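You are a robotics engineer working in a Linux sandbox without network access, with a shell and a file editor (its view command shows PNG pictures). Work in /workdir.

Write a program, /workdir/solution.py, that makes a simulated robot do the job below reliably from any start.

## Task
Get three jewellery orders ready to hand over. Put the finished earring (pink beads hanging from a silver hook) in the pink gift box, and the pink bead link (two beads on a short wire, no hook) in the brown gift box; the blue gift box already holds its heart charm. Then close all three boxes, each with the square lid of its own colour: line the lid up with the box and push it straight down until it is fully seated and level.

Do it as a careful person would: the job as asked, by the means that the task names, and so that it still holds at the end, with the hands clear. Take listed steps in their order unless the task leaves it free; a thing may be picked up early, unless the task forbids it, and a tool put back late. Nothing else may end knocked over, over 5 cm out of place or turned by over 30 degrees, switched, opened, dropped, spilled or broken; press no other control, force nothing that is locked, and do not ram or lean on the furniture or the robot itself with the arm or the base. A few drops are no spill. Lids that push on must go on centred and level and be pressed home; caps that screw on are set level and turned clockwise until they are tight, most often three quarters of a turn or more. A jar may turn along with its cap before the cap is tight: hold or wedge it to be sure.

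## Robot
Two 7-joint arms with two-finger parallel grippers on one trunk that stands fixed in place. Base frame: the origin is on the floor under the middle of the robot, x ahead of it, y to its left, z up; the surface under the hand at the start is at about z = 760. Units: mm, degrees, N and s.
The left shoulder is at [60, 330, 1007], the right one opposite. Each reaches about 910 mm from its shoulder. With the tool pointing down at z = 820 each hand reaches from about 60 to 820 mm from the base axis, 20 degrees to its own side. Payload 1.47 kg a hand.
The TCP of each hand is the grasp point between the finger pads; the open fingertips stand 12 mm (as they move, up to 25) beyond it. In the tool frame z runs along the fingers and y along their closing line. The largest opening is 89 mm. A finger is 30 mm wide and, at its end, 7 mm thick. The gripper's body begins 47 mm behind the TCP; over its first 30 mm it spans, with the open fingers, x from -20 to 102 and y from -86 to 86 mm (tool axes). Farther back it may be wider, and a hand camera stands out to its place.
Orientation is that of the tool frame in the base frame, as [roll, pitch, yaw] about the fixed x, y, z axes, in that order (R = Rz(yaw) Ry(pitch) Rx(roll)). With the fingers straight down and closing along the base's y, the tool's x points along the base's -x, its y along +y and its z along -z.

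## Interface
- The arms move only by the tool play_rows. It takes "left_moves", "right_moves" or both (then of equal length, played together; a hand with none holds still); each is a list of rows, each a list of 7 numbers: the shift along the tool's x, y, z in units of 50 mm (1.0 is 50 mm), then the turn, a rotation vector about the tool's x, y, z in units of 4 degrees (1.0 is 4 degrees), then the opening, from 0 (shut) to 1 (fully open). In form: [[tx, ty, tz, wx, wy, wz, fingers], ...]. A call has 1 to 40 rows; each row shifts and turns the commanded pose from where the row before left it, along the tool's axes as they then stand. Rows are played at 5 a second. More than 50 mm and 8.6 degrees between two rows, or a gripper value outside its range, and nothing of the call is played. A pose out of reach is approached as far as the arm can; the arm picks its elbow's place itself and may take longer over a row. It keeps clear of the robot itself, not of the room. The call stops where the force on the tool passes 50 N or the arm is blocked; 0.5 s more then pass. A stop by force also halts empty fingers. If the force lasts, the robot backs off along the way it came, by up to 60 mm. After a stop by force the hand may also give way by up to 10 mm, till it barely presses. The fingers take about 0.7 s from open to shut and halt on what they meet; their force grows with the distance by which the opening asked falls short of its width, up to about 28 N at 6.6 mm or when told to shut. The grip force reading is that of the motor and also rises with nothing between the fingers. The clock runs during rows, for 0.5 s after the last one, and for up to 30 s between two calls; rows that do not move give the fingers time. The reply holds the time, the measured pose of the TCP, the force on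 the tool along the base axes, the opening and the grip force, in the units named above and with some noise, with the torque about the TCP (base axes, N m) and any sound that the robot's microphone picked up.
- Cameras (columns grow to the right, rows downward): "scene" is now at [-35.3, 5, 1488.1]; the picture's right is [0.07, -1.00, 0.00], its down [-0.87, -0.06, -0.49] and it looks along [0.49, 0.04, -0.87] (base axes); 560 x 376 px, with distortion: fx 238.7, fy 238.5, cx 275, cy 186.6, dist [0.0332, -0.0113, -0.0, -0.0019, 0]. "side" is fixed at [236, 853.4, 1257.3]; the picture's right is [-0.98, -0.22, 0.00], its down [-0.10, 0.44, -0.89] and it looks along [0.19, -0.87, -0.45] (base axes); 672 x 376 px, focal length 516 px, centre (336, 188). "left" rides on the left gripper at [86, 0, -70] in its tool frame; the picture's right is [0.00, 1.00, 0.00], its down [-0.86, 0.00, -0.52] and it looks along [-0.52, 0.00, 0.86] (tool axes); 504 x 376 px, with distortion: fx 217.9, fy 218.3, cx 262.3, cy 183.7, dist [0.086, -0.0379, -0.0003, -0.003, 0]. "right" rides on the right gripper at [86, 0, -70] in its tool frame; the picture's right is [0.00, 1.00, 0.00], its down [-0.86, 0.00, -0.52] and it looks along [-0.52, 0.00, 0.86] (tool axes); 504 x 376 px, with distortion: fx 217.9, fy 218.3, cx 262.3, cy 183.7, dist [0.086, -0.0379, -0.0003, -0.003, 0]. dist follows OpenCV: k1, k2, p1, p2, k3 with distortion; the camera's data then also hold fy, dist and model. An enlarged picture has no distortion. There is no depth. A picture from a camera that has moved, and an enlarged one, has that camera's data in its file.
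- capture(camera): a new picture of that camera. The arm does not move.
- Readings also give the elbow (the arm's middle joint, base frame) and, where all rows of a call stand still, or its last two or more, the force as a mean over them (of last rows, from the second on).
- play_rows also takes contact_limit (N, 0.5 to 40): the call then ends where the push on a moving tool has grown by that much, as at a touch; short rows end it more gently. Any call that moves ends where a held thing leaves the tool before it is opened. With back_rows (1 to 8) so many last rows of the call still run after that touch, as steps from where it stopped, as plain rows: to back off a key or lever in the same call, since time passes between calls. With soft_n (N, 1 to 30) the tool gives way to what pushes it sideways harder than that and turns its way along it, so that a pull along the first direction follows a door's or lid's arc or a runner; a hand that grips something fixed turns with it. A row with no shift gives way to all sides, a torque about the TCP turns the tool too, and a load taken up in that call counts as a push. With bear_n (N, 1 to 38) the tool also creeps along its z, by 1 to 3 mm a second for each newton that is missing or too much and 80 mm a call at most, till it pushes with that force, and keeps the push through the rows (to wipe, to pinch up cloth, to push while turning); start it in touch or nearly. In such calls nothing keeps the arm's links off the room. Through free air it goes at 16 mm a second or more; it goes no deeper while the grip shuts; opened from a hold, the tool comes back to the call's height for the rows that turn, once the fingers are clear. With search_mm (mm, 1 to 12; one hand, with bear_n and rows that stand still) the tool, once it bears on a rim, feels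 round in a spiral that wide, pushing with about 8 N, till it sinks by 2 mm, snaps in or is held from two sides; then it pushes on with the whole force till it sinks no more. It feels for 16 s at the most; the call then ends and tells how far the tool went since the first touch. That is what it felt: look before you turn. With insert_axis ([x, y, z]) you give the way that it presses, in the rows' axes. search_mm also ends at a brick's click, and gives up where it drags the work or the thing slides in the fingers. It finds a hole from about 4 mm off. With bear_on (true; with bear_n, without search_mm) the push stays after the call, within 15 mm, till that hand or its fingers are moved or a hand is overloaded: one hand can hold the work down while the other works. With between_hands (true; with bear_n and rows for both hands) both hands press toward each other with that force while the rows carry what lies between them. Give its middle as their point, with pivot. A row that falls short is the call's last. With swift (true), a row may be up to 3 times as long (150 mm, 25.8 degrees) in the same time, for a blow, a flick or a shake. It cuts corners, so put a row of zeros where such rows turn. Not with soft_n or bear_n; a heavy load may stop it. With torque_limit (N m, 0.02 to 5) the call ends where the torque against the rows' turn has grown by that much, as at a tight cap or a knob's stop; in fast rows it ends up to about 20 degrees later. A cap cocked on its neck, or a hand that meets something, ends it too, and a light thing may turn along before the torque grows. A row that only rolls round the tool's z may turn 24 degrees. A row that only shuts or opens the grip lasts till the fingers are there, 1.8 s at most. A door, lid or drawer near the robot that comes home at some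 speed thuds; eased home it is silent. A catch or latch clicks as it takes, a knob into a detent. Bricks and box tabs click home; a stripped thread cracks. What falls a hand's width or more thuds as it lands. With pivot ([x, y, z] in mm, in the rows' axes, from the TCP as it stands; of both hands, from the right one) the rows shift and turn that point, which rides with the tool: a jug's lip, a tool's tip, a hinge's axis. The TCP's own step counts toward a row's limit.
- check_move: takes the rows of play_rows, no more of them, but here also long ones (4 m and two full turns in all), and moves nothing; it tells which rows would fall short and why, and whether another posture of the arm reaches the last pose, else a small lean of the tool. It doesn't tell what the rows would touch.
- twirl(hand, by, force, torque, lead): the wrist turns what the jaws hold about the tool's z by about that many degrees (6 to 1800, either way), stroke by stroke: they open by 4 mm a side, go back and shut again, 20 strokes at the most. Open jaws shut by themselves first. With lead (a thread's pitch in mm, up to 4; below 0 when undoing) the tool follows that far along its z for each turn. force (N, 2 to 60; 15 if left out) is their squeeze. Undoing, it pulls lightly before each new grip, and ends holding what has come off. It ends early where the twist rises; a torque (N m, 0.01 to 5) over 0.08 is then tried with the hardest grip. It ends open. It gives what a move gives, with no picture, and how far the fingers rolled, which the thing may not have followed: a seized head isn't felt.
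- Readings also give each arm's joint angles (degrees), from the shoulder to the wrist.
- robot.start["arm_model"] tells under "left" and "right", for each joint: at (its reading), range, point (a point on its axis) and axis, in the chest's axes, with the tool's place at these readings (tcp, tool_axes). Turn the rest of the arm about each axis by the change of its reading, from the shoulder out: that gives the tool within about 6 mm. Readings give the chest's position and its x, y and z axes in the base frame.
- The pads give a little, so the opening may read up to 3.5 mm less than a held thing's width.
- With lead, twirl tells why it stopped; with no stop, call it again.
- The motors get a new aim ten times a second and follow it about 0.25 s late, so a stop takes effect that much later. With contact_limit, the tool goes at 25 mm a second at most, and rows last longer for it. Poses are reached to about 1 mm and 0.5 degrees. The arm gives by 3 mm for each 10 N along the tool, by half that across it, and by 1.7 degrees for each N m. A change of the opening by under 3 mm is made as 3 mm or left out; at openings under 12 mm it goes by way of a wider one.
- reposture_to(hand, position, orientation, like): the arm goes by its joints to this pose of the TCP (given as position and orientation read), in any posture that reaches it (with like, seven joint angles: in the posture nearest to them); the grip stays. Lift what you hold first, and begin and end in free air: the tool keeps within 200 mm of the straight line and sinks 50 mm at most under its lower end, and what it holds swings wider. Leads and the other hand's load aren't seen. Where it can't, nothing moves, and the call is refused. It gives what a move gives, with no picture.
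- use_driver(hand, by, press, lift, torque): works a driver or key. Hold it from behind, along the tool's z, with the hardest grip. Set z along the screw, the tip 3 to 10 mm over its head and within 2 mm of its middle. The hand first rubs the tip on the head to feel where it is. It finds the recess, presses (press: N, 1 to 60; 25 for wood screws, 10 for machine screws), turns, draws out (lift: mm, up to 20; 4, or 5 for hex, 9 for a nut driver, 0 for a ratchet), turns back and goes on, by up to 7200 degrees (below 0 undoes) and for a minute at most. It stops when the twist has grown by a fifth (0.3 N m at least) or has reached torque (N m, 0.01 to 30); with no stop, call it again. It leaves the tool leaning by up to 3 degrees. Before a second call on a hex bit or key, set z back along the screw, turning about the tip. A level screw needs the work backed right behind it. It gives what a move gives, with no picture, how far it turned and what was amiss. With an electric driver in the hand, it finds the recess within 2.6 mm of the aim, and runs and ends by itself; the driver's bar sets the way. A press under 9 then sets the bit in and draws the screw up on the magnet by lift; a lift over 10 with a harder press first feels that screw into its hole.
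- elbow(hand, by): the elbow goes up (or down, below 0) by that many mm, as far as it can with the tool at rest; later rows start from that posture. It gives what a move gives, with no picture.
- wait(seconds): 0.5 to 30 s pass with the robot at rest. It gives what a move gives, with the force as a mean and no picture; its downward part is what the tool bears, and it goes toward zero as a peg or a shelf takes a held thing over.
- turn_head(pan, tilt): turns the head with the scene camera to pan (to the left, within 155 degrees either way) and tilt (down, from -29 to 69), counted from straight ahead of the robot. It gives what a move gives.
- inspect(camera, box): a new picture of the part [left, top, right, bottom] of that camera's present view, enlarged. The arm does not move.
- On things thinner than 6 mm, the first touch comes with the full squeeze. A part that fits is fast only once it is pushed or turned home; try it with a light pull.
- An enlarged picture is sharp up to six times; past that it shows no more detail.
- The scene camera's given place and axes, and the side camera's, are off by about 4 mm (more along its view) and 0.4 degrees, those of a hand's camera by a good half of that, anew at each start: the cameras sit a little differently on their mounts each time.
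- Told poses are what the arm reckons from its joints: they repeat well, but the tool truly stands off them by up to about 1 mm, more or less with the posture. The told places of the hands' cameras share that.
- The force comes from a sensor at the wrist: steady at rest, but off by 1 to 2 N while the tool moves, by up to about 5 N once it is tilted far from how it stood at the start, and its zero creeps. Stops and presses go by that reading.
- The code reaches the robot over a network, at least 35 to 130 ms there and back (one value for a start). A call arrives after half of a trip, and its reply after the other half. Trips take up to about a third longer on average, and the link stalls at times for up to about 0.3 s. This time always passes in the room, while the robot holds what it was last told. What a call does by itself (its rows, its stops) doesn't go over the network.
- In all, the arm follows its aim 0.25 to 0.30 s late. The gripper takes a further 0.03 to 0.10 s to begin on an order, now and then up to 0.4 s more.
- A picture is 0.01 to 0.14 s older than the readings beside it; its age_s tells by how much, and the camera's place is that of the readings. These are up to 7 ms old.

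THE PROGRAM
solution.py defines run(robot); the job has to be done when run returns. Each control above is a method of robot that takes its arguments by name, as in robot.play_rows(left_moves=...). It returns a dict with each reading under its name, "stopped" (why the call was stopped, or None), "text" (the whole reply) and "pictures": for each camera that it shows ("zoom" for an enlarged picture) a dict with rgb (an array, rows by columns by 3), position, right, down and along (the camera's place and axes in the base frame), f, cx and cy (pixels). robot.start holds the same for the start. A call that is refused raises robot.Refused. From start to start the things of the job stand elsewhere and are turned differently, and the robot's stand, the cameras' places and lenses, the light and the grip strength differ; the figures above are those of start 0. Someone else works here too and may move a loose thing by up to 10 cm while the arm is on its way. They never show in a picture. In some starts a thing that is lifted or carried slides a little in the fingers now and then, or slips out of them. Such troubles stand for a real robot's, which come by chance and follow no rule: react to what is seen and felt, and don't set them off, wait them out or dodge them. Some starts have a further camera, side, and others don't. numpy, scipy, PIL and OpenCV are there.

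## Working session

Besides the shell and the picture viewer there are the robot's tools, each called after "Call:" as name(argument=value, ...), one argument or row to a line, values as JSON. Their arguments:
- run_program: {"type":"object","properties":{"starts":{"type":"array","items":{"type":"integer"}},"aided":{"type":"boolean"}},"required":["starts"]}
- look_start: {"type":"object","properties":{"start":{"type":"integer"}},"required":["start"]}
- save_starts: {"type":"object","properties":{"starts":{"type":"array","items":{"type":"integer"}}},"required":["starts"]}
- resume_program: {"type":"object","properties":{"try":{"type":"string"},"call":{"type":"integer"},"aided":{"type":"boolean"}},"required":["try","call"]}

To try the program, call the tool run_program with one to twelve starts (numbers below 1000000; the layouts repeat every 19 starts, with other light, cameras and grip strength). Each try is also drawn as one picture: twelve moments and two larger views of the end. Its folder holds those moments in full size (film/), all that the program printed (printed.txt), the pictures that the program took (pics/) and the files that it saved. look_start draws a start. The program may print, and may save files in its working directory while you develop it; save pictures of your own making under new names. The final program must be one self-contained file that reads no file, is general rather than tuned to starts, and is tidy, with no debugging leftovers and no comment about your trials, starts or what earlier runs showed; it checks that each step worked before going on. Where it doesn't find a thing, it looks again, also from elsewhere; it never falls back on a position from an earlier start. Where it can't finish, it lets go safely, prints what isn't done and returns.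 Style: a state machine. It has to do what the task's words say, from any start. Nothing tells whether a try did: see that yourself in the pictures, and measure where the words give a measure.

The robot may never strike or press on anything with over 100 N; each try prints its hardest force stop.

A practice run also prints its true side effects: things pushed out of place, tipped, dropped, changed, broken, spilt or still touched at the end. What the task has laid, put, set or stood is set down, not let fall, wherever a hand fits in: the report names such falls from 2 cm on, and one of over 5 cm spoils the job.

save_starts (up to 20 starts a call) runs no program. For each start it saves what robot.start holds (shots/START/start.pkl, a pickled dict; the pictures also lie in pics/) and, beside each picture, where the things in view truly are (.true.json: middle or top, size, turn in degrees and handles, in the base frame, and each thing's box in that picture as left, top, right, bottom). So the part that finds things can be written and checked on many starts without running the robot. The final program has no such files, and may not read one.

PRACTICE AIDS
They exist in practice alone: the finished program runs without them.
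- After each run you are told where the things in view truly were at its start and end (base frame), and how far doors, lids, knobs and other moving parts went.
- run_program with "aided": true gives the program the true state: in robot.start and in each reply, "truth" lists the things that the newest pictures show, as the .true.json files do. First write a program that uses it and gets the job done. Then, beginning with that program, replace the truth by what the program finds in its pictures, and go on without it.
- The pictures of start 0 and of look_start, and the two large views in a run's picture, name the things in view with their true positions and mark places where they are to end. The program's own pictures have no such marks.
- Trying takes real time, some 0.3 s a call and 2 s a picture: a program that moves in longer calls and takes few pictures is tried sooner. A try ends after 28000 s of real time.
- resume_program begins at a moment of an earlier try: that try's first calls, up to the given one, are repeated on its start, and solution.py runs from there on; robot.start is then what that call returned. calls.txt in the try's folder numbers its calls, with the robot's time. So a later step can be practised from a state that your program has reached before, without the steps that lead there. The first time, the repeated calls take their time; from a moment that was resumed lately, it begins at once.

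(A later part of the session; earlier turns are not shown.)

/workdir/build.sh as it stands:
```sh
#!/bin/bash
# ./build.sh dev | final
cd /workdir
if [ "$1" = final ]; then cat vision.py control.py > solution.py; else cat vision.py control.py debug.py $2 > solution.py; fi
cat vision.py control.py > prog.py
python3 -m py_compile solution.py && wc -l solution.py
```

```bash
cd /workdir && cat vision.py
```

```text
"""Pack two pieces of jewellery into their gift boxes and close three boxes.

The head camera surveys the bench, the hand cameras measure each thing just
before it is touched, and a state machine checks every step before the next.
Units are mm, degrees, N and s; places are in the robot's base frame.
"""
from contextlib import suppress
from dataclasses import dataclass
from enum import Enum, auto
from functools import cached_property, partial
from itertools import product

import cv2
import numpy as np
from scipy import ndimage
from scipy.spatial.transform import Rotation

# ------------------------------------------------------------------ the things
TABLE = 760.0
BOX_HALF, BOX_HEIGHT, BOX_WALL = 35.0, 26.0, 1.5
LID_HALF, LID_HEIGHT = 37.25, 12.0
RIM = TABLE + BOX_HEIGHT
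LID_LYING = TABLE + LID_HEIGHT          # top of a lid that lies on the bench
LID_SEATED = RIM + 1.5                  # top of a lid that is pressed home
BEAD_RADIUS = 3.0
# Hue of the card as (log red/green, log blue/green), relative to the grey bench.
HUES = {"pink": np.array([0.15, 0.075]),
        "brown": np.array([0.15, -0.265]),
        "blue": np.array([-0.195, 0.03])}
LINING = np.array([0.016, -0.068])      # hue of the inside of a box
UP = np.array([0.0, 0.0, 1.0])
SIDES = [np.array(n, float) for n in ((1, 0, 0), (0, 1, 0), (-1, 0, 0), (0, -1, 0))]


def unit(v):
    return v / np.linalg.norm(v, axis=-1, keepdims=True)


def heading(yaw):
    return np.array([np.cos(np.radians(yaw)), np.sin(np.radians(yaw)), 0.0])


def wrap(angle, period=360.0):
    return (angle + period / 2) % period - period / 2


def at_height(point, z):
    return np.array([point[0], point[1], z], float)


def apart(a, b):
    return float(np.hypot(a[0] - b[0], a[1] - b[1]))


@dataclass
class Pose:
    """A frame. For a box or a lid it sits in the middle of the top."""
    p: np.ndarray
    r: Rotation

    @staticmethod
    def level(point, yaw):
        return Pose(np.array(point, float), Rotation.from_euler("z", yaw, degrees=True))

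    def __mul__(self, other):
        return Pose(self.apply(other.p), self.r * other.r)

    def apply(self, points):
        return self.r.apply(points) + self.p

    def inverse(self):
        return Pose(-self.r.inv().apply(self.p), self.r.inv())

    def moved(self, shift):
        return Pose(self.p + shift, self.r)

    @property
    def yaw(self):
        x = self.r.apply([1.0, 0, 0])
        return float(np.degrees(np.arctan2(x[1], x[0])))

    @property
    def tilt(self):
        return float(np.degrees(np.arccos(min(1.0, abs(self.r.apply(UP)[2])))))


def block(half_x, half_y, z_low, z_high):
    return np.array(list(product((-half_x, half_x), (-half_y, half_y), (z_low, z_high))), float)


def patch(half_x, y_from, y_to):
    """Points that cover a rectangle, about one for each square millimetre."""
    return np.array(list(product(np.arange(0.5 - half_x, half_x),
                                 np.arange(y_from + 0.5, y_to), [0.0])))


def outside(square, half, points):
    """How far points lie outside a square; below zero within it."""
    return np.abs(square.inverse().apply(points)[..., :2]).max(-1) - half


BOX_SOLID = block(BOX_HALF + 1, BOX_HALF + 1, -BOX_HEIGHT, 0.5)
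LID_SOLID = block(LID_HALF + 0.5, LID_HALF + 0.5, -LID_HEIGHT, 0.5)


# -------------------------------------------------------------------- pictures
def log_hue(rgb):
    logs = np.log(rgb + 4.0)
    return np.stack([logs[..., 0] - logs[..., 1], logs[..., 2] - logs[..., 1]], -1)


def log_light(rgb):
    return np.log(rgb.mean(-1) + 4.0)


def likeness(hue, colour):
    """From 0 to 1: how much a hue looks like the card of this colour."""
    size = np.linalg.norm(HUES[colour])
    axis = HUES[colour] / size
    along = hue @ axis / size
    across = np.abs(hue @ np.array([-axis[1], axis[0]])) / size
    return (np.clip(along, 0, 1) * np.clip(2.0 - across / 0.35, 0, 1)
            * np.clip(3.5 - along, 0, 1)).astype(np.float32)


def told_camera(picture):
    axes = np.column_stack([picture["right"], picture["down"], picture["along"]])
    return Pose(np.array(picture["position"], float), Rotation.from_matrix(axes))


class View:
    """A picture without distortion, together with its camera."""

    def __init__(self, picture, camera=None, known_grey=None):
        camera = camera or told_camera(picture)
        self.rgb = picture["rgb"].astype(np.float32)
        self.origin, self.axes = camera.p, camera.r.as_matrix().T
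        self.f = picture["f"]
        self.centre = np.array([picture["cx"], picture["cy"]]) - 0.5
        self.clear = self.rgb.max(-1) > 0
        self.known_grey = known_grey

    @staticmethod
    def stitched(pictures):
        """One wide view out of several enlargements from the same camera pose."""
        f = pictures[0]["f"]
        boxes = [(np.array([[0, 0], p["rgb"].shape[1::-1]]) - [p["cx"], p["cy"]]) * f / p["f"]
                 for p in pictures]
        low, high = np.min(boxes, (0, 1)), np.max(boxes, (0, 1))
        size = tuple(int(n) for n in high - low)
        total = np.zeros(size[::-1] + (4,), np.float32)
        for p, box in zip(pictures, boxes):
            scale = f / p["f"]
            to_wide = np.column_stack([scale * np.eye(2), box[0] - low + (scale - 1) / 2])
            inside = np.pad(np.ones(np.subtract(p["rgb"].shape[:2], 4), np.uint8), 2)
            weight = cv2.distanceTransform(inside, cv2.DIST_L1, 3)[..., None]
            total += cv2.warpAffine(np.dstack([p["rgb"] * weight, weight]), to_wide, size)
        rgb = total[..., :3] / np.maximum(total[..., 3:], 1e-6)
        return View({**pictures[0], "rgb": rgb, "cx": -low[0], "cy": -low[1]})

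    def depth(self, points):
        return (points - self.origin) @ self.axes[2]

    def project(self, points):
        local = (points - self.origin) @ self.axes.T
        return self.f * local[..., :2] / np.maximum(local[..., 2:], 1e-3) + self.centre

    def sample(self, pixels):
        return cv2.remap(self.rgb, pixels.astype(np.float32), None, cv2.INTER_LINEAR,
                         borderMode=cv2.BORDER_REPLICATE)

    def shows(self, pixels):
        col, row = np.moveaxis(np.round(np.clip(pixels, -1, 1e5)).astype(int), -1, 0)
        rows, cols = self.clear.shape
        inside = (col >= 0) & (col < cols) & (row >= 0) & (row < rows)
        return inside & self.clear[np.clip(row, 0, rows - 1), np.clip(col, 0, cols - 1)]

    def without(self, *solids):
        """The same view, blind where these convex solids stand in the way."""
        view = object.__new__(View)
        mask = self.clear.astype(np.uint8)
        for corners in solids:
            outline = np.clip(self.project(corners), -1e4, 1e4).astype(np.int32)
            cv2.fillConvexPoly(mask, cv2.convexHull(outline), 0)
        view.__dict__.update(self.__dict__, clear=mask > 0)
        return view

    @cached_property
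    def grey(self):
        """The hue of the bare bench: the commonest one among the light pixels."""
        smooth = cv2.blur(self.rgb, (5, 5))[::4, ::4][self.clear[::4, ::4]]
        hues = log_hue(smooth[smooth.mean(-1) > 0.6 * np.median(smooth)])
        grey, radii = self.known_grey, (0.04, 0.04)
        if grey is None:
            grey, radii = np.median(hues, 0), (0.1, 0.05, 0.05)
        for radius in radii:
            near = hues[np.linalg.norm(hues - grey, axis=1) < radius]
            grey = np.median(near, 0) if len(near) > 0.1 * len(hues) else grey
        return grey


class Plan:
    """A view redrawn as seen from above, true to scale at one height."""

    def __init__(self, view, low, high, z, step):
        self.low, self.z, self.step = np.array(low[:2], float), z, step
        x, y = np.meshgrid(np.arange(low[0], high[0], step),
                           np.arange(low[1], high[1], step), indexing="ij")
        points = np.dstack([x, y, np.full_like(x, z)])
        pixels = view.project(points)
        pixels_per_cell = step * view.f / max(view.depth(points.mean((0, 1))), 50.0)
        source = cv2.GaussianBlur(view.rgb, (0, 0), max(0.3, 0.35 * pixels_per_cell))
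        self.rgb = cv2.remap(source, pixels.astype(np.float32), None, cv2.INTER_LINEAR,
                             borderMode=cv2.BORDER_REPLICATE)
        self.seen = view.shows(pixels)
        self.hue = log_hue(self.rgb) - view.grey.astype(np.float32)
        self.light = log_light(self.rgb)

    @staticmethod
    def around(view, point, radius, z, step):
        return Plan(view, point - radius, point + radius, z, step)

    def points(self, cells):
        xy = self.low + np.asarray(cells) * self.step
        return np.concatenate([xy, np.full(xy.shape[:-1] + (1,), self.z)], -1)

    def squares(self, layer, bands, turn, least, most):
        """Best places for a square pattern: bands of (from, to, weight) round its middle."""
        reach = int(1.42 * bands[-1][1] / self.step) + 1
        x, y = np.mgrid[-reach:reach + 1, -reach:reach + 1] * self.step
        layer = np.where(self.seen, layer, 0).astype(np.float32)
        yaws, scores = np.arange(0, 90, turn), []
        for yaw in yaws:
            c, s, _ = heading(yaw)
            out = np.maximum(np.abs(c * x + s * y), np.abs(c * y - s * x))
            masks = [np.clip((np.minimum(out - a, b - out)) / self.step + 0.5, 0, 1)
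                     for a, b, _ in bands]
            kernel = sum(band[2] * m / m.sum() for band, m in zip(bands, masks))
            scores.append(cv2.filter2D(layer, -1, kernel.astype(np.float32),
                                       borderType=cv2.BORDER_CONSTANT))
        best, which = np.max(scores, 0), np.argmax(scores, 0)
        peaks = np.argwhere((best == ndimage.maximum_filter(best, int(30 / self.step)))
                            & (best > least))
        peaks = sorted(map(tuple, peaks), key=lambda cell: -best[cell])[:most]
        return [Pose.level(self.points(cell), yaws[which[cell]]) for cell in peaks]


# ---------------------------------------------------------------- edge fitting
FLAT = (1, 1, 0, 0, 0, 1)       # which of x, y, z and the three turns a fit may change
LEVEL = (1, 1, 1, 0, 0, 1)
FREE = (1, 1, 1, 1, 1, 1)
SHIFT = (1, 1, 1, 0, 0, 0)
PROFILE_STEP = 0.5              # pixels between the samples across an edge


@dataclass
class Fit:
    pose: Pose
    share: float = 0.0          # of the visible outline, the part that matches
    length: float = 0.0         # the length that matches


def slope(profiles):
    return ndimage.gaussian_filter1d(profiles, 1.0 / PROFILE_STEP, axis=1, order=1,
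                                     mode="nearest") / PROFILE_STEP


def fit_edges(view, pose, outline, respond, reaches, free):
    """Move a pose till the edges of its outline lie on the peaks of a response.

    outline(pose, view) lists (start, end, outward) in the thing's own frame;
    respond(profiles, pixels per mm) rates the samples across those edges.
    """
    fit, free = Fit(pose), np.array(free, bool)
    for reach in reaches:
        body, runs, outs = [], [], []
        for start, end, outward in outline(pose, view):
            count = max(2, int(np.linalg.norm(end - start) / 1.5))
            body += list(np.linspace(start, end, count + 2)[1:-1])
            runs += [unit(end - start)] * count
            outs += [outward] * count
        body = np.array(body)
        points = pose.apply(body)
        pixels = view.project(points)
        run = unit(view.project(points + pose.r.apply(runs)) - pixels)
        out = view.project(points + pose.r.apply(outs)) - pixels
        normal = run[:, ::-1] * [1, -1]
        across = (out * normal).sum(1)
        normal *= np.where(across < 0, -1, 1)[:, None]
        scale = view.f / max(np.median(view.depth(points)), 20.0)
        keep = view.shows(pixels - 2 * normal) & view.shows(pixels + 2 * normal)
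        if keep.sum() < 8:
            return Fit(pose)
        body, pixels, normal, run = body[keep], pixels[keep], normal[keep], run[keep]
        span, margin = max(reach * scale, 1.5), 1.5 * scale + 3
        offsets = np.arange(-(span + margin), span + margin, PROFILE_STEP)
        lines = pixels[:, None] + offsets[:, None] * normal[:, None]
        profiles = np.mean([view.sample(lines + k * max(0.5 * scale, 1) * run[:, None])
                            for k in (-1, -0.5, 0, 0.5, 1)], 0)
        response = respond(profiles, np.abs(across[keep]))
        peak = np.argmax(np.where(np.abs(offsets) <= span, response, -np.inf), 1)
        before, top, after = (response[np.arange(len(peak)), peak + k] for k in (-1, 0, 1))
        found = (top > 1) & (top >= before) & (top >= after)
        fine = 0.5 * (after - before) / np.maximum(2 * top - before - after, 1e-6)
        targets = pixels + (offsets[peak] + PROFILE_STEP * np.clip(fine, -1, 1))[:, None] * normal
        tolerance = max(0.2 * reach * scale, 0.5)
        for widen in (4, 2, 1, 1):
            points = pose.apply(body)
            pixels = view.project(points)
            misses = ((targets - pixels) * normal).sum(1)
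            by_shift = np.stack([((view.project(points + 0.1 * e) - pixels) * normal).sum(1) * 10
                                 for e in np.eye(3)], 1)
            jacobian = np.hstack([by_shift, np.cross(points - pose.p, by_shift) / 40])[:, free]
            weighted = jacobian.T * found / (1 + (misses / (widen * tolerance)) ** 2) ** 2
            change = np.zeros(6)
            change[free] = np.linalg.solve(
                weighted @ jacobian + 0.01 * scale ** 2 * np.eye(free.sum()), weighted @ misses)
            pose = Pose(pose.p + change[:3], Rotation.from_rotvec(change[3:] / 40) * pose.r)
        good = found & (np.abs(misses) < max(0.35 * scale, 0.9))
        fit = Fit(pose, good.mean(), 1.5 * good.sum())
    return fit


def any_edge(profiles, _):
    return np.linalg.norm(slope(profiles), axis=2) / (0.012 * profiles.mean((1, 2))[:, None] + 0.3)


def dark_edge(profiles, _):
    return slope(profiles.mean(2)) / 5.0


def colour_edge(view, colour):
    def respond(profiles, _):
        smooth = ndimage.uniform_filter1d(profiles, 3, axis=1)
        return -slope(likeness(log_hue(smooth) - view.grey, colour)) / 0.05
    return respond


def light_line(profiles, scales):
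    """Response to a box's rim: two edges a wall apart, mostly with the lighter part between."""
    rise = slope(log_light(profiles))
    half = np.maximum(0.5 * BOX_WALL * scales, 1.0)[:, None] / PROFILE_STEP
    rows, cols = np.indices(rise.shape).astype(float)
    inner = ndimage.map_coordinates(rise, [rows, cols - half], order=1, mode="nearest")
    outer = -ndimage.map_coordinates(rise, [rows, cols + half], order=1, mode="nearest")
    return sum(np.tanh(np.maximum(edge, -0.25 * edge) / 0.12) for edge in (inner, outer)) / 0.1


def faces_camera(pose, view, normal, half):
    return (pose.inverse().apply(view.origin) @ normal) > half


def rim_outline(pose, view):
    half = BOX_HALF - BOX_WALL / 2
    return [(half * n - (half - 1) * np.cross(UP, n), half * n + (half - 1) * np.cross(UP, n), n)
            for n in SIDES]


def lid_outline(pose, view, width):
    """The silhouette: the lower edge of each side in view, else its upper edge."""
    edges = []
    shown = [faces_camera(pose, view, n, LID_HALF) for n in SIDES]
    for i, n in enumerate(SIDES):
        along = SIDES[(i + 1) % 4]
        middle = LID_HALF * n - LID_HEIGHT * UP * shown[i]
        edges.append((middle - (LID_HALF - 1) * along, middle + (LID_HALF - 1) * along, n))
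        if shown[i] != shown[(i + 1) % 4]:
            corner = LID_HALF * (n + along)
            edges.append((corner, corner - LID_HEIGHT * UP, along if shown[i] else n))
    return np.array(edges) * [1, width / (2 * LID_HALF), 1]


def fit_box(view, pose, free):
    rough = fit_edges(view, pose, rim_outline, light_line, (3.5, 2.1), FLAT)
    return fit_edges(view, rough.pose, rim_outline, light_line, (2.5, 1.5, 0.8), free)


def fit_lid(view, pose, colour, free, width=2 * LID_HALF):
    """Fit a lid; between the fingers it is narrower than it is long."""
    rough = fit_edges(view, pose, partial(lid_outline, width=width), colour_edge(view, colour),
                      (6.0, 3.6, 2.0), free)
    if view.f / view.depth(rough.pose.p) < 1.5:
        return rough
    return refit_lid(view, rough.pose, free, width)


def refit_lid(view, pose, free, width):
    """The fine part of the fit, for a lid whose place is known to a millimetre."""
    return fit_edges(view, pose, partial(lid_outline, width=width), any_edge, (1.0, 0.7), free)


# -------------------------------------------------------------- boxes and lids
def colours_at(view, points):
    """How much these points look like each colour of card; None if they are not in view."""
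    pixels = view.project(points)
    pixels = pixels[view.shows(pixels)]
    if len(pixels) < 20:
        return None
    hue = log_hue(view.sample(pixels[None])[0]) - view.grey
    return {colour: float(likeness(hue, colour).mean()) for colour in HUES}


def find_boxes(view, low, high, close, expected=()):
    """The open boxes in a part of the bench, the clearest first, as (colour, pose).

    The colour is None where the view shows none of the outer walls. A close
    view also tells the height, and has to match better.
    """
    plan = Plan(view, low, high, RIM, 1.25)
    detail = np.clip(plan.light - cv2.GaussianBlur(plan.light, (0, 0), 2.5), -0.05, 0.05) / 0.05
    bands = ((29.5, 32.5, -0.7), (33.0, 35.5, 1.0), (36.0, 38.5, -0.3))
    free, least = (LEVEL, 0.8) if close else (FLAT, 0.6)
    ranked = []
    for guess in (*expected, *plan.squares(detail, bands, 3, 0.25, 8)):
        fit = fit_box(view, guess, free)
        box, eye = fit.pose, view.origin[2] - RIM
        if fit.share < least or fit.length < 110 or abs(box.p[2] - RIM) > 4:
            continue
        spots = [BOX_HALF * n + a * np.cross(UP, n) - d * UP for n in SIDES
                 if faces_camera(box, view, n, BOX_HALF + 0.2 * eye)
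                 for a in np.linspace(-30, 30, 21) for d in (7, 11, 15, 19)]
        walls = colours_at(view, box.apply(spots)) if spots else None
        if walls is None:
            ranked.append((fit.share + 0.25, None, box))
        elif max(walls.values()) > 0.3:
            colour = max(walls, key=walls.get)
            ranked.append((fit.share + 0.3 * walls[colour], colour, box))
    return [entry[1:] for entry in sorted(ranked, key=lambda entry: -entry[0])]


def find_lid(view, colour, low, high, close):
    """The pose of this colour's lid in a part of the bench, or None.

    A close view also tells height and tilt, and finds a lid that lies on a box.
    """
    bands = ((-9.0, 35.0, 1.0), (40.0, 48.0, -0.5))
    free, heights = (FREE, (LID_LYING, LID_SEATED + 3)) if close else (FLAT, (LID_LYING,))
    fits = []
    for z in heights:
        plan = Plan(view, low, high, z, 2.0)
        fits += [fit_lid(view, guess, colour, free)
                 for guess in plan.squares(likeness(plan.hue, colour), bands, 5, 0.5, 3)]
    fits = [fit for fit in fits if fit.share > 0.53 and fit.length > 150]
    return max(fits, key=lambda fit: fit.share).pose if fits else None


def is_seated(lid):
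    return abs(lid.p[2] - LID_SEATED) < 1.8 and lid.tilt < 1.5


# ------------------------------------------------------------------- jewellery
@dataclass
class Jewel:
    """A pair of beads. Its x axis runs along the wire, toward the hook if there is one."""
    pose: Pose
    score: float
    wire: np.ndarray            # points of the bare wire that hangs on the beads

    @property
    def kind(self):
        return "earring" if len(self.wire) > 25 else "link"


def disc(radius):
    size = 2 * int(round(radius)) + 1
    return cv2.getStructuringElement(cv2.MORPH_ELLIPSE, (size, size))


def attached_wire(view, beads):
    """Thin dark lines that run on from the beads, beyond their own loops."""
    plan = Plan.around(view, beads.p, 40, TABLE + 1.5, 0.5)
    light = cv2.GaussianBlur(plan.light, (0, 0), 0.7)
    dark = cv2.morphologyEx(light, cv2.MORPH_BLACKHAT, disc(4))
    thin = plan.seen & (dark > max(0.08, 3.5 * np.median(dark)))
    points = plan.points(np.moveaxis(np.indices(dark.shape), 0, -1))
    along, across, _ = np.moveaxis((points - beads.p) @ beads.r.as_matrix(), -1, 0)
    core = (np.abs(along) < 8) & (np.abs(across) < 2.5)
    labels, _ = ndimage.label(cv2.dilate(thin.astype(np.uint8), disc(3)) | core)
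    return points[thin & (labels == labels[core][0]) & (np.hypot(along, across) > 12.5)]


def find_jewels(view, low, high, step, least):
    """Pairs of pink beads in a part of the bench, the likeliest first."""
    plan = Plan(view, low, high, TABLE + BEAD_RADIUS, step)
    hue = cv2.GaussianBlur(plan.hue, (0, 0), 0.8 / step)
    magenta = np.minimum(hue.sum(2), 3 * hue[..., 1] + 0.35)
    spots = cv2.morphologyEx(magenta, cv2.MORPH_TOPHAT, disc(6 / step))
    pink = np.clip(np.minimum(spots, magenta + 0.1) / 0.25, 0, 1) * plan.seen
    pink *= (hue[..., 0] < 0.45) & (plan.light > np.median(plan.light[plan.seen]) - 1.1)
    tints = [np.abs(hue - bare).max(2) for bare in (0.0, LINING, np.median(hue[plan.seen], 0))]
    not_bare = np.clip(np.min(tints, 0) / 0.06 - 0.5, 0, 1)
    reach = int(16 / step)
    x, y = np.mgrid[-reach:reach + 1, -reach:reach + 1] * step

    def mean(layer, weights):
        return cv2.filter2D(layer.astype(np.float32), -1, weights / weights.sum())

    yaws, scores, run_on = np.arange(0, 180, 15), [], []
    for yaw in yaws:
        c, s, _ = heading(yaw)
        along, across = c * x + s * y, c * y - s * x
        before, one, other, after = (mean(pink, np.exp(-((along - at) ** 2 + across ** 2) / 4.5))
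                                     for at in (-13, -3.7, 3.7, 13))
        out = np.hypot(np.maximum(np.abs(along) - 4, 0), across)
        around = mean(pink, np.exp(-(out - 7.5) ** 2 / 2))
        scores.append(np.sqrt(np.maximum(one * other, 0)) - around)
        run_on.append(np.maximum(before, after))        # as on the wall of the pink box
    best = np.max(scores, 0) - 0.6 * mean(not_bare, np.exp(-(np.hypot(x, y) - 12) ** 2 / 8))
    peaks = np.argwhere((best == ndimage.maximum_filter(best, int(16 / step))) & (best > least))
    best -= 0.7 * np.take_along_axis(np.array(run_on), np.argmax(scores, 0)[None], 0)[0]
    peaks = [cell for cell in map(tuple, peaks) if best[cell] > least]
    jewels = []
    for cell in sorted(peaks, key=lambda cell: -best[cell])[:8]:
        turns = np.array([score[cell] for score in scores])
        yaw = np.degrees(np.angle(turns @ np.exp(2j * np.radians(yaws)))) / 2
        centre = plan.points(cell)
        wire = attached_wire(view, Pose.level(centre, yaw))
        if ((wire - centre) @ heading(yaw)).sum() < 0:
            yaw += 180
        jewels.append(Jewel(Pose.level(centre, yaw), float(best[cell]), wire))
    return jewels


class Clutter:
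    """A map of what lies on the bench: 1 on solid things, a little on wires and edges."""

    def __init__(self, view, low, high, step):
        plan = self.plan = Plan(view, low, high, TABLE + 2, step)
        light = cv2.GaussianBlur(plan.light, (0, 0), 1.0)
        coloured = np.abs(cv2.GaussianBlur(plan.hue, (0, 0), 1.5)).max(2) > 0.12
        dark = light < np.percentile(light[plan.seen], 70) - 0.8
        solid = cv2.morphologyEx((coloured | dark).astype(np.uint8), cv2.MORPH_OPEN, disc(3))
        lines = ((np.hypot(*np.gradient(light)) > 0.035) & plan.seen).astype(np.uint8)
        lumps = cv2.morphologyEx(cv2.morphologyEx(lines, cv2.MORPH_CLOSE, disc(1)),
                                 cv2.MORPH_OPEN, disc(4))
        self.layer = np.maximum(solid * plan.seen | lumps, 0.15 * lines)

    def at(self, points):
        cells = (points[..., :2] - self.plan.low) / self.plan.step
        return ndimage.map_coordinates(self.layer, np.moveaxis(cells, -1, 0), order=1)
```

```bash
cd /workdir && ./build.sh dev && cat debug.py && cat ev.py && cat t44.py
```

```text
1460 solution.py


# ---- development wrapper (not part of the final program)
import pickle, time, sys, re, traceback
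_LOG = open("log.txt", "w")
_PICS = []
def dbg(*a):
    print(*a, file=_LOG, flush=True)
def _fmt(p):
    if p is None: return "None"
    e = p.r.as_euler("xyz", degrees=True)
    return "(%.2f %.2f %.2f | %.2f %.2f %.2f)" % (*p.p, *e)
class Logged:
    def __init__(s, robot):
        s.r = robot; s.start = robot.start; s.Refused = robot.Refused; s.truth = {}
    def __getattr__(s, name):
        f = getattr(s.r, name)
        def call(**kw):
            r = f(**kw)
            if name in ("play_rows", "reposture_to", "wait"):
                h = kw.get("hand") or ("left" if "left_moves" in kw else "right")
                rows = kw.get(h + "_moves", [])
                o = {k: v for k, v in kw.items() if k not in (h + "_moves", "position", "orientation", "like", "hand")}
                e = r[h + "_orientation"]
                dbg("   %6.1f %s %s n=%d %s pos=%s rpy=%s F=%s T=%s op=%s/%s j=%s %s" % (r["clock"], name[:4], h[0], len(rows), o or "", r[h + "_position"],
                    [round(wrap(e[0] - 180), 1), e[1], round(wrap(e[2] - 180), 1)], r[h + "_force"], r[h + "_torque"], r[h + "_opening"], r[h + "_grasp_force"], ",".join("%.0f" % q for q in r[h + "_joint angles"]), (r["stopped"] or "")[:90]))
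                m = re.search(r"(?i)[^\n]*(sound|heard|click|thud|out of reach)[^\n]*", r["text"])
                if m: dbg("   SOUND", m.group(0)[-150:])
            return r
        return call
def _wrap_state(name):
    f = getattr(Job, name)
    def g(self):
        dbg("==", name, self.todo[:1])
        t = time.process_time()
        try:
            return f(self)
        except Setback as e:
            dbg("!! setback", e); raise
        except Exception as e:
            dbg("!! CRASH", traceback.format_exc()); raise
        finally:
            if name == "survey":
                dbg("   boxes", {c: _fmt(p) for c, p in self.boxes.items()}, "lids", {c: _fmt(p) for c, p in self.lids.items()})
                dbg("   leads", [(j.pose.p[:2].round().tolist(), round(j.score, 2), len(j.wire)) for j in self.leads])
            if name in ("find_jewel", "pick_jewel", "find_dropped") and self.jewel: dbg("   jewel", _fmt(self.jewel.pose), round(self.jewel.score, 2), len(self.jewel.wire))
            if name in ("align_lid", "put_jewel"): dbg("   box", _fmt(self.box), "in_hand", self.load and _fmt(self.load.in_hand))
            if name == "find_lid": dbg("   lid", _fmt(self.lid))
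    setattr(Job, name, g)
for _s in State:
    _wrap_state(_s.name.lower())
def _wrap_fit(name):
    f = globals()[name]
    def g(view, *a, **k):
        r = f(view, *a, **k)
        if sys._getframe(1).f_code.co_name not in ("find_boxes", "find_lid", "<listcomp>"):
            dbg("   ", name, _fmt(r.pose), "share %.2f len %.0f" % (r.share, r.length))
        return r
    globals()[name] = g
_wrap_fit("fit_lid"); _wrap_fit("fit_box")
_rf = refit_lid
def refit_lid(view, pose, *a):
    r = _rf(view, pose, *a)
    if sys._getframe(1).f_code.co_name == "lid_has_shifted":
        dbg("    SHIFT", _fmt(pose.inverse() * r.pose), "%.2f share %.2f" % (np.abs(r.pose.apply(LID_SOLID) - pose.apply(LID_SOLID)).max(), r.share))
    return r
_sl = Job.sight_lid
def _sight_lid(self, p, radius):
    r = _sl(self, p, radius); dbg("    sight_lid", sys._getframe(1).f_code.co_name, radius, _fmt(r)); return r
Job.sight_lid = _sight_lid
_se = Arm.settle
def _settle(self, target, points):
    e0 = (self.pose.apply(points) - target.apply(points)).mean(0)
    _se(self, target, points)
    dbg("    SETTLE", e0.round(2), target.r.inv().apply((self.pose.apply(points) - target.apply(points)).mean(0)).round(2), _fmt(target.inverse() * self.pose))
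Arm.settle = _settle
_pic = Arm.picture_of
def _picture_of(self, points):
    v = _pic(self, points)
    fr = sys._getframe(1); names = []
    while fr and len(names) < 6:
        names.append(fr.f_code.co_name); fr = fr.f_back
    _PICS.append(dict(rgb=v.rgb.astype(np.uint8), origin=v.origin, axes=v.axes, f=v.f, centre=v.centre, hand=self.pose.p, quat=self.pose.r.as_quat(), opening=self.opening, grey=self.grey, names=names, arm=self.name, clock=self.reading.get("clock")))
    dbg("    pic", len(_PICS) - 1, names[:3])
    return v
Arm.picture_of = _picture_of
_cal = Arm.calibrate
def _calibrate(self):
    _cal(self); dbg("    mount", self.name, round(self.match,2), self.mount.p.round(2))
Arm.calibrate = _calibrate
_plan = Job.plan_grasp
def _plan_grasp(self):
    r = _plan(self); dbg("    grasp", (self.jewel.pose.inverse().apply(r[0])).round(1), "turn", round(wrap(r[1] - self.jewel.pose.yaw, 180)), "opening", r[2]); return r
Job.plan_grasp = _plan_grasp
_fj = find_jewels
def find_jewels(view, low, high, step, least):
    r = _fj(view, low, high, step, min(least, 0.2))
    if step < 1: dbg("    jewels", [(j.pose.p[:2].round(1).tolist(), round(j.pose.yaw), round(j.score, 2), len(j.wire)) for j in r[:4]])
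    return [j for j in r if j.score > least]
def run(robot):
    try:
        Job(Logged(robot)).run()
    finally:
        pickle.dump(_PICS, open("pics.pkl", "wb"))

_sb = Job.sight_box
def _sight_box(self, p, radius):
    r = _sb(self, p, radius); dbg("    sight_box", radius, _fmt(r)); return r
Job.sight_box = _sight_box
import sys,glob,re,numpy as np
# ev.py RUNS : moved things, slides, catches
for r in sys.argv[1].split(','):
  for f in sorted(glob.glob(f'runs/{r}_start*/log.txt')):
    L=open(f).read().split('\n'); ev=[]; st=''; last=None; hist=[]
    for i,l in enumerate(L):
        if l.startswith('=='): st=l[3:]; last=None
        m=re.search(r'(sight_lid find_lid|sight_box) (\d+) (None|\((\S+) (\S+))',l)
        if m:
            if m.group(3)=='None': ev.append(st+' none'+m.group(2))
            else:
                p=np.array([float(m.group(4)),float(m.group(5))])
                if last is not None and np.linalg.norm(p-last)>3: ev.append(st+' jump%.0f'%np.linalg.norm(p-last))
                last=p
        if 'left the tool' in l and '!!' not in l: ev.append(st+' LEFT op='+re.search(r'op=(\S+)',l).group(1))
        if 'caught on the rim' in l or 'slid in' in l:
            sh=[x for x in L[i-4:i] if 'SHIFT' in x]; se=[x for x in L[i-12:i] if 'SETTLE' in x]
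            ev.append(st+' '+l[11:].split()[2]+' '+(re.sub(r'\s+',' ',sh[-1]) if sh else 'force')+(' settle '+se[-1].split('] [')[1].split(']')[0] if se else ''))
        m=re.search(r'in_hand \((\S+) (\S+) (\S+) \| (\S+) (\S+) (\S+)\)',l)
        if m and 'align' in st and (abs(float(m.group(1)))>2 or abs(float(m.group(5)))>3): ev.append(st+' '+m.group(0))
    if ev: print(f.split('/')[1],'; '.join(ev).replace("'",""))
import re,glob,sys,numpy as np
rows=[]
for d in sorted(sum((glob.glob('runs/%s_start*'%p) for p in sys.argv[1:]),[])):
    state='';W=[];first=True
    for l in open(d+'/log.txt'):
        if l.startswith('=='):
            state=l.split()[1]
            if state=='pick_lid': W=[];first=True
        m=re.match(r'\s+([\d.]+) play (\w) n=(\d+).*op=([\d.]+)/([\d.]+)',l)
        if m and state=='align_lid': W.append((float(m[4]),float(m[5])))
        if 'SETTLE' in l: se=l
        if 'SHIFT' in l and state=='push_lid' and W:
            v=[float(x) for x in re.findall(r'-?\d+\.\d+',l)]
            rows.append((int(d.split('start')[1]),first,*np.mean(W,0),v[6],v[3],v[4]));first=False
r=np.array(rows,float); np.set_printoptions(precision=2,suppress=True,linewidth=150)
for name,k in (('74.0',r[:,2]<74.2),('74.4',r[:,2]>=74.2)):
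    q=r[k&(r[:,1]>0)&(r[:,2]>73.5)]
    if len(q): print(name,len(q),'shift hist',np.histogram(q[:,4],[0,.5,1,1.5,9])[0],'force',np.percentile(q[:,3],[0,50,100]))
print(r[r[:,4]>1.0])
```

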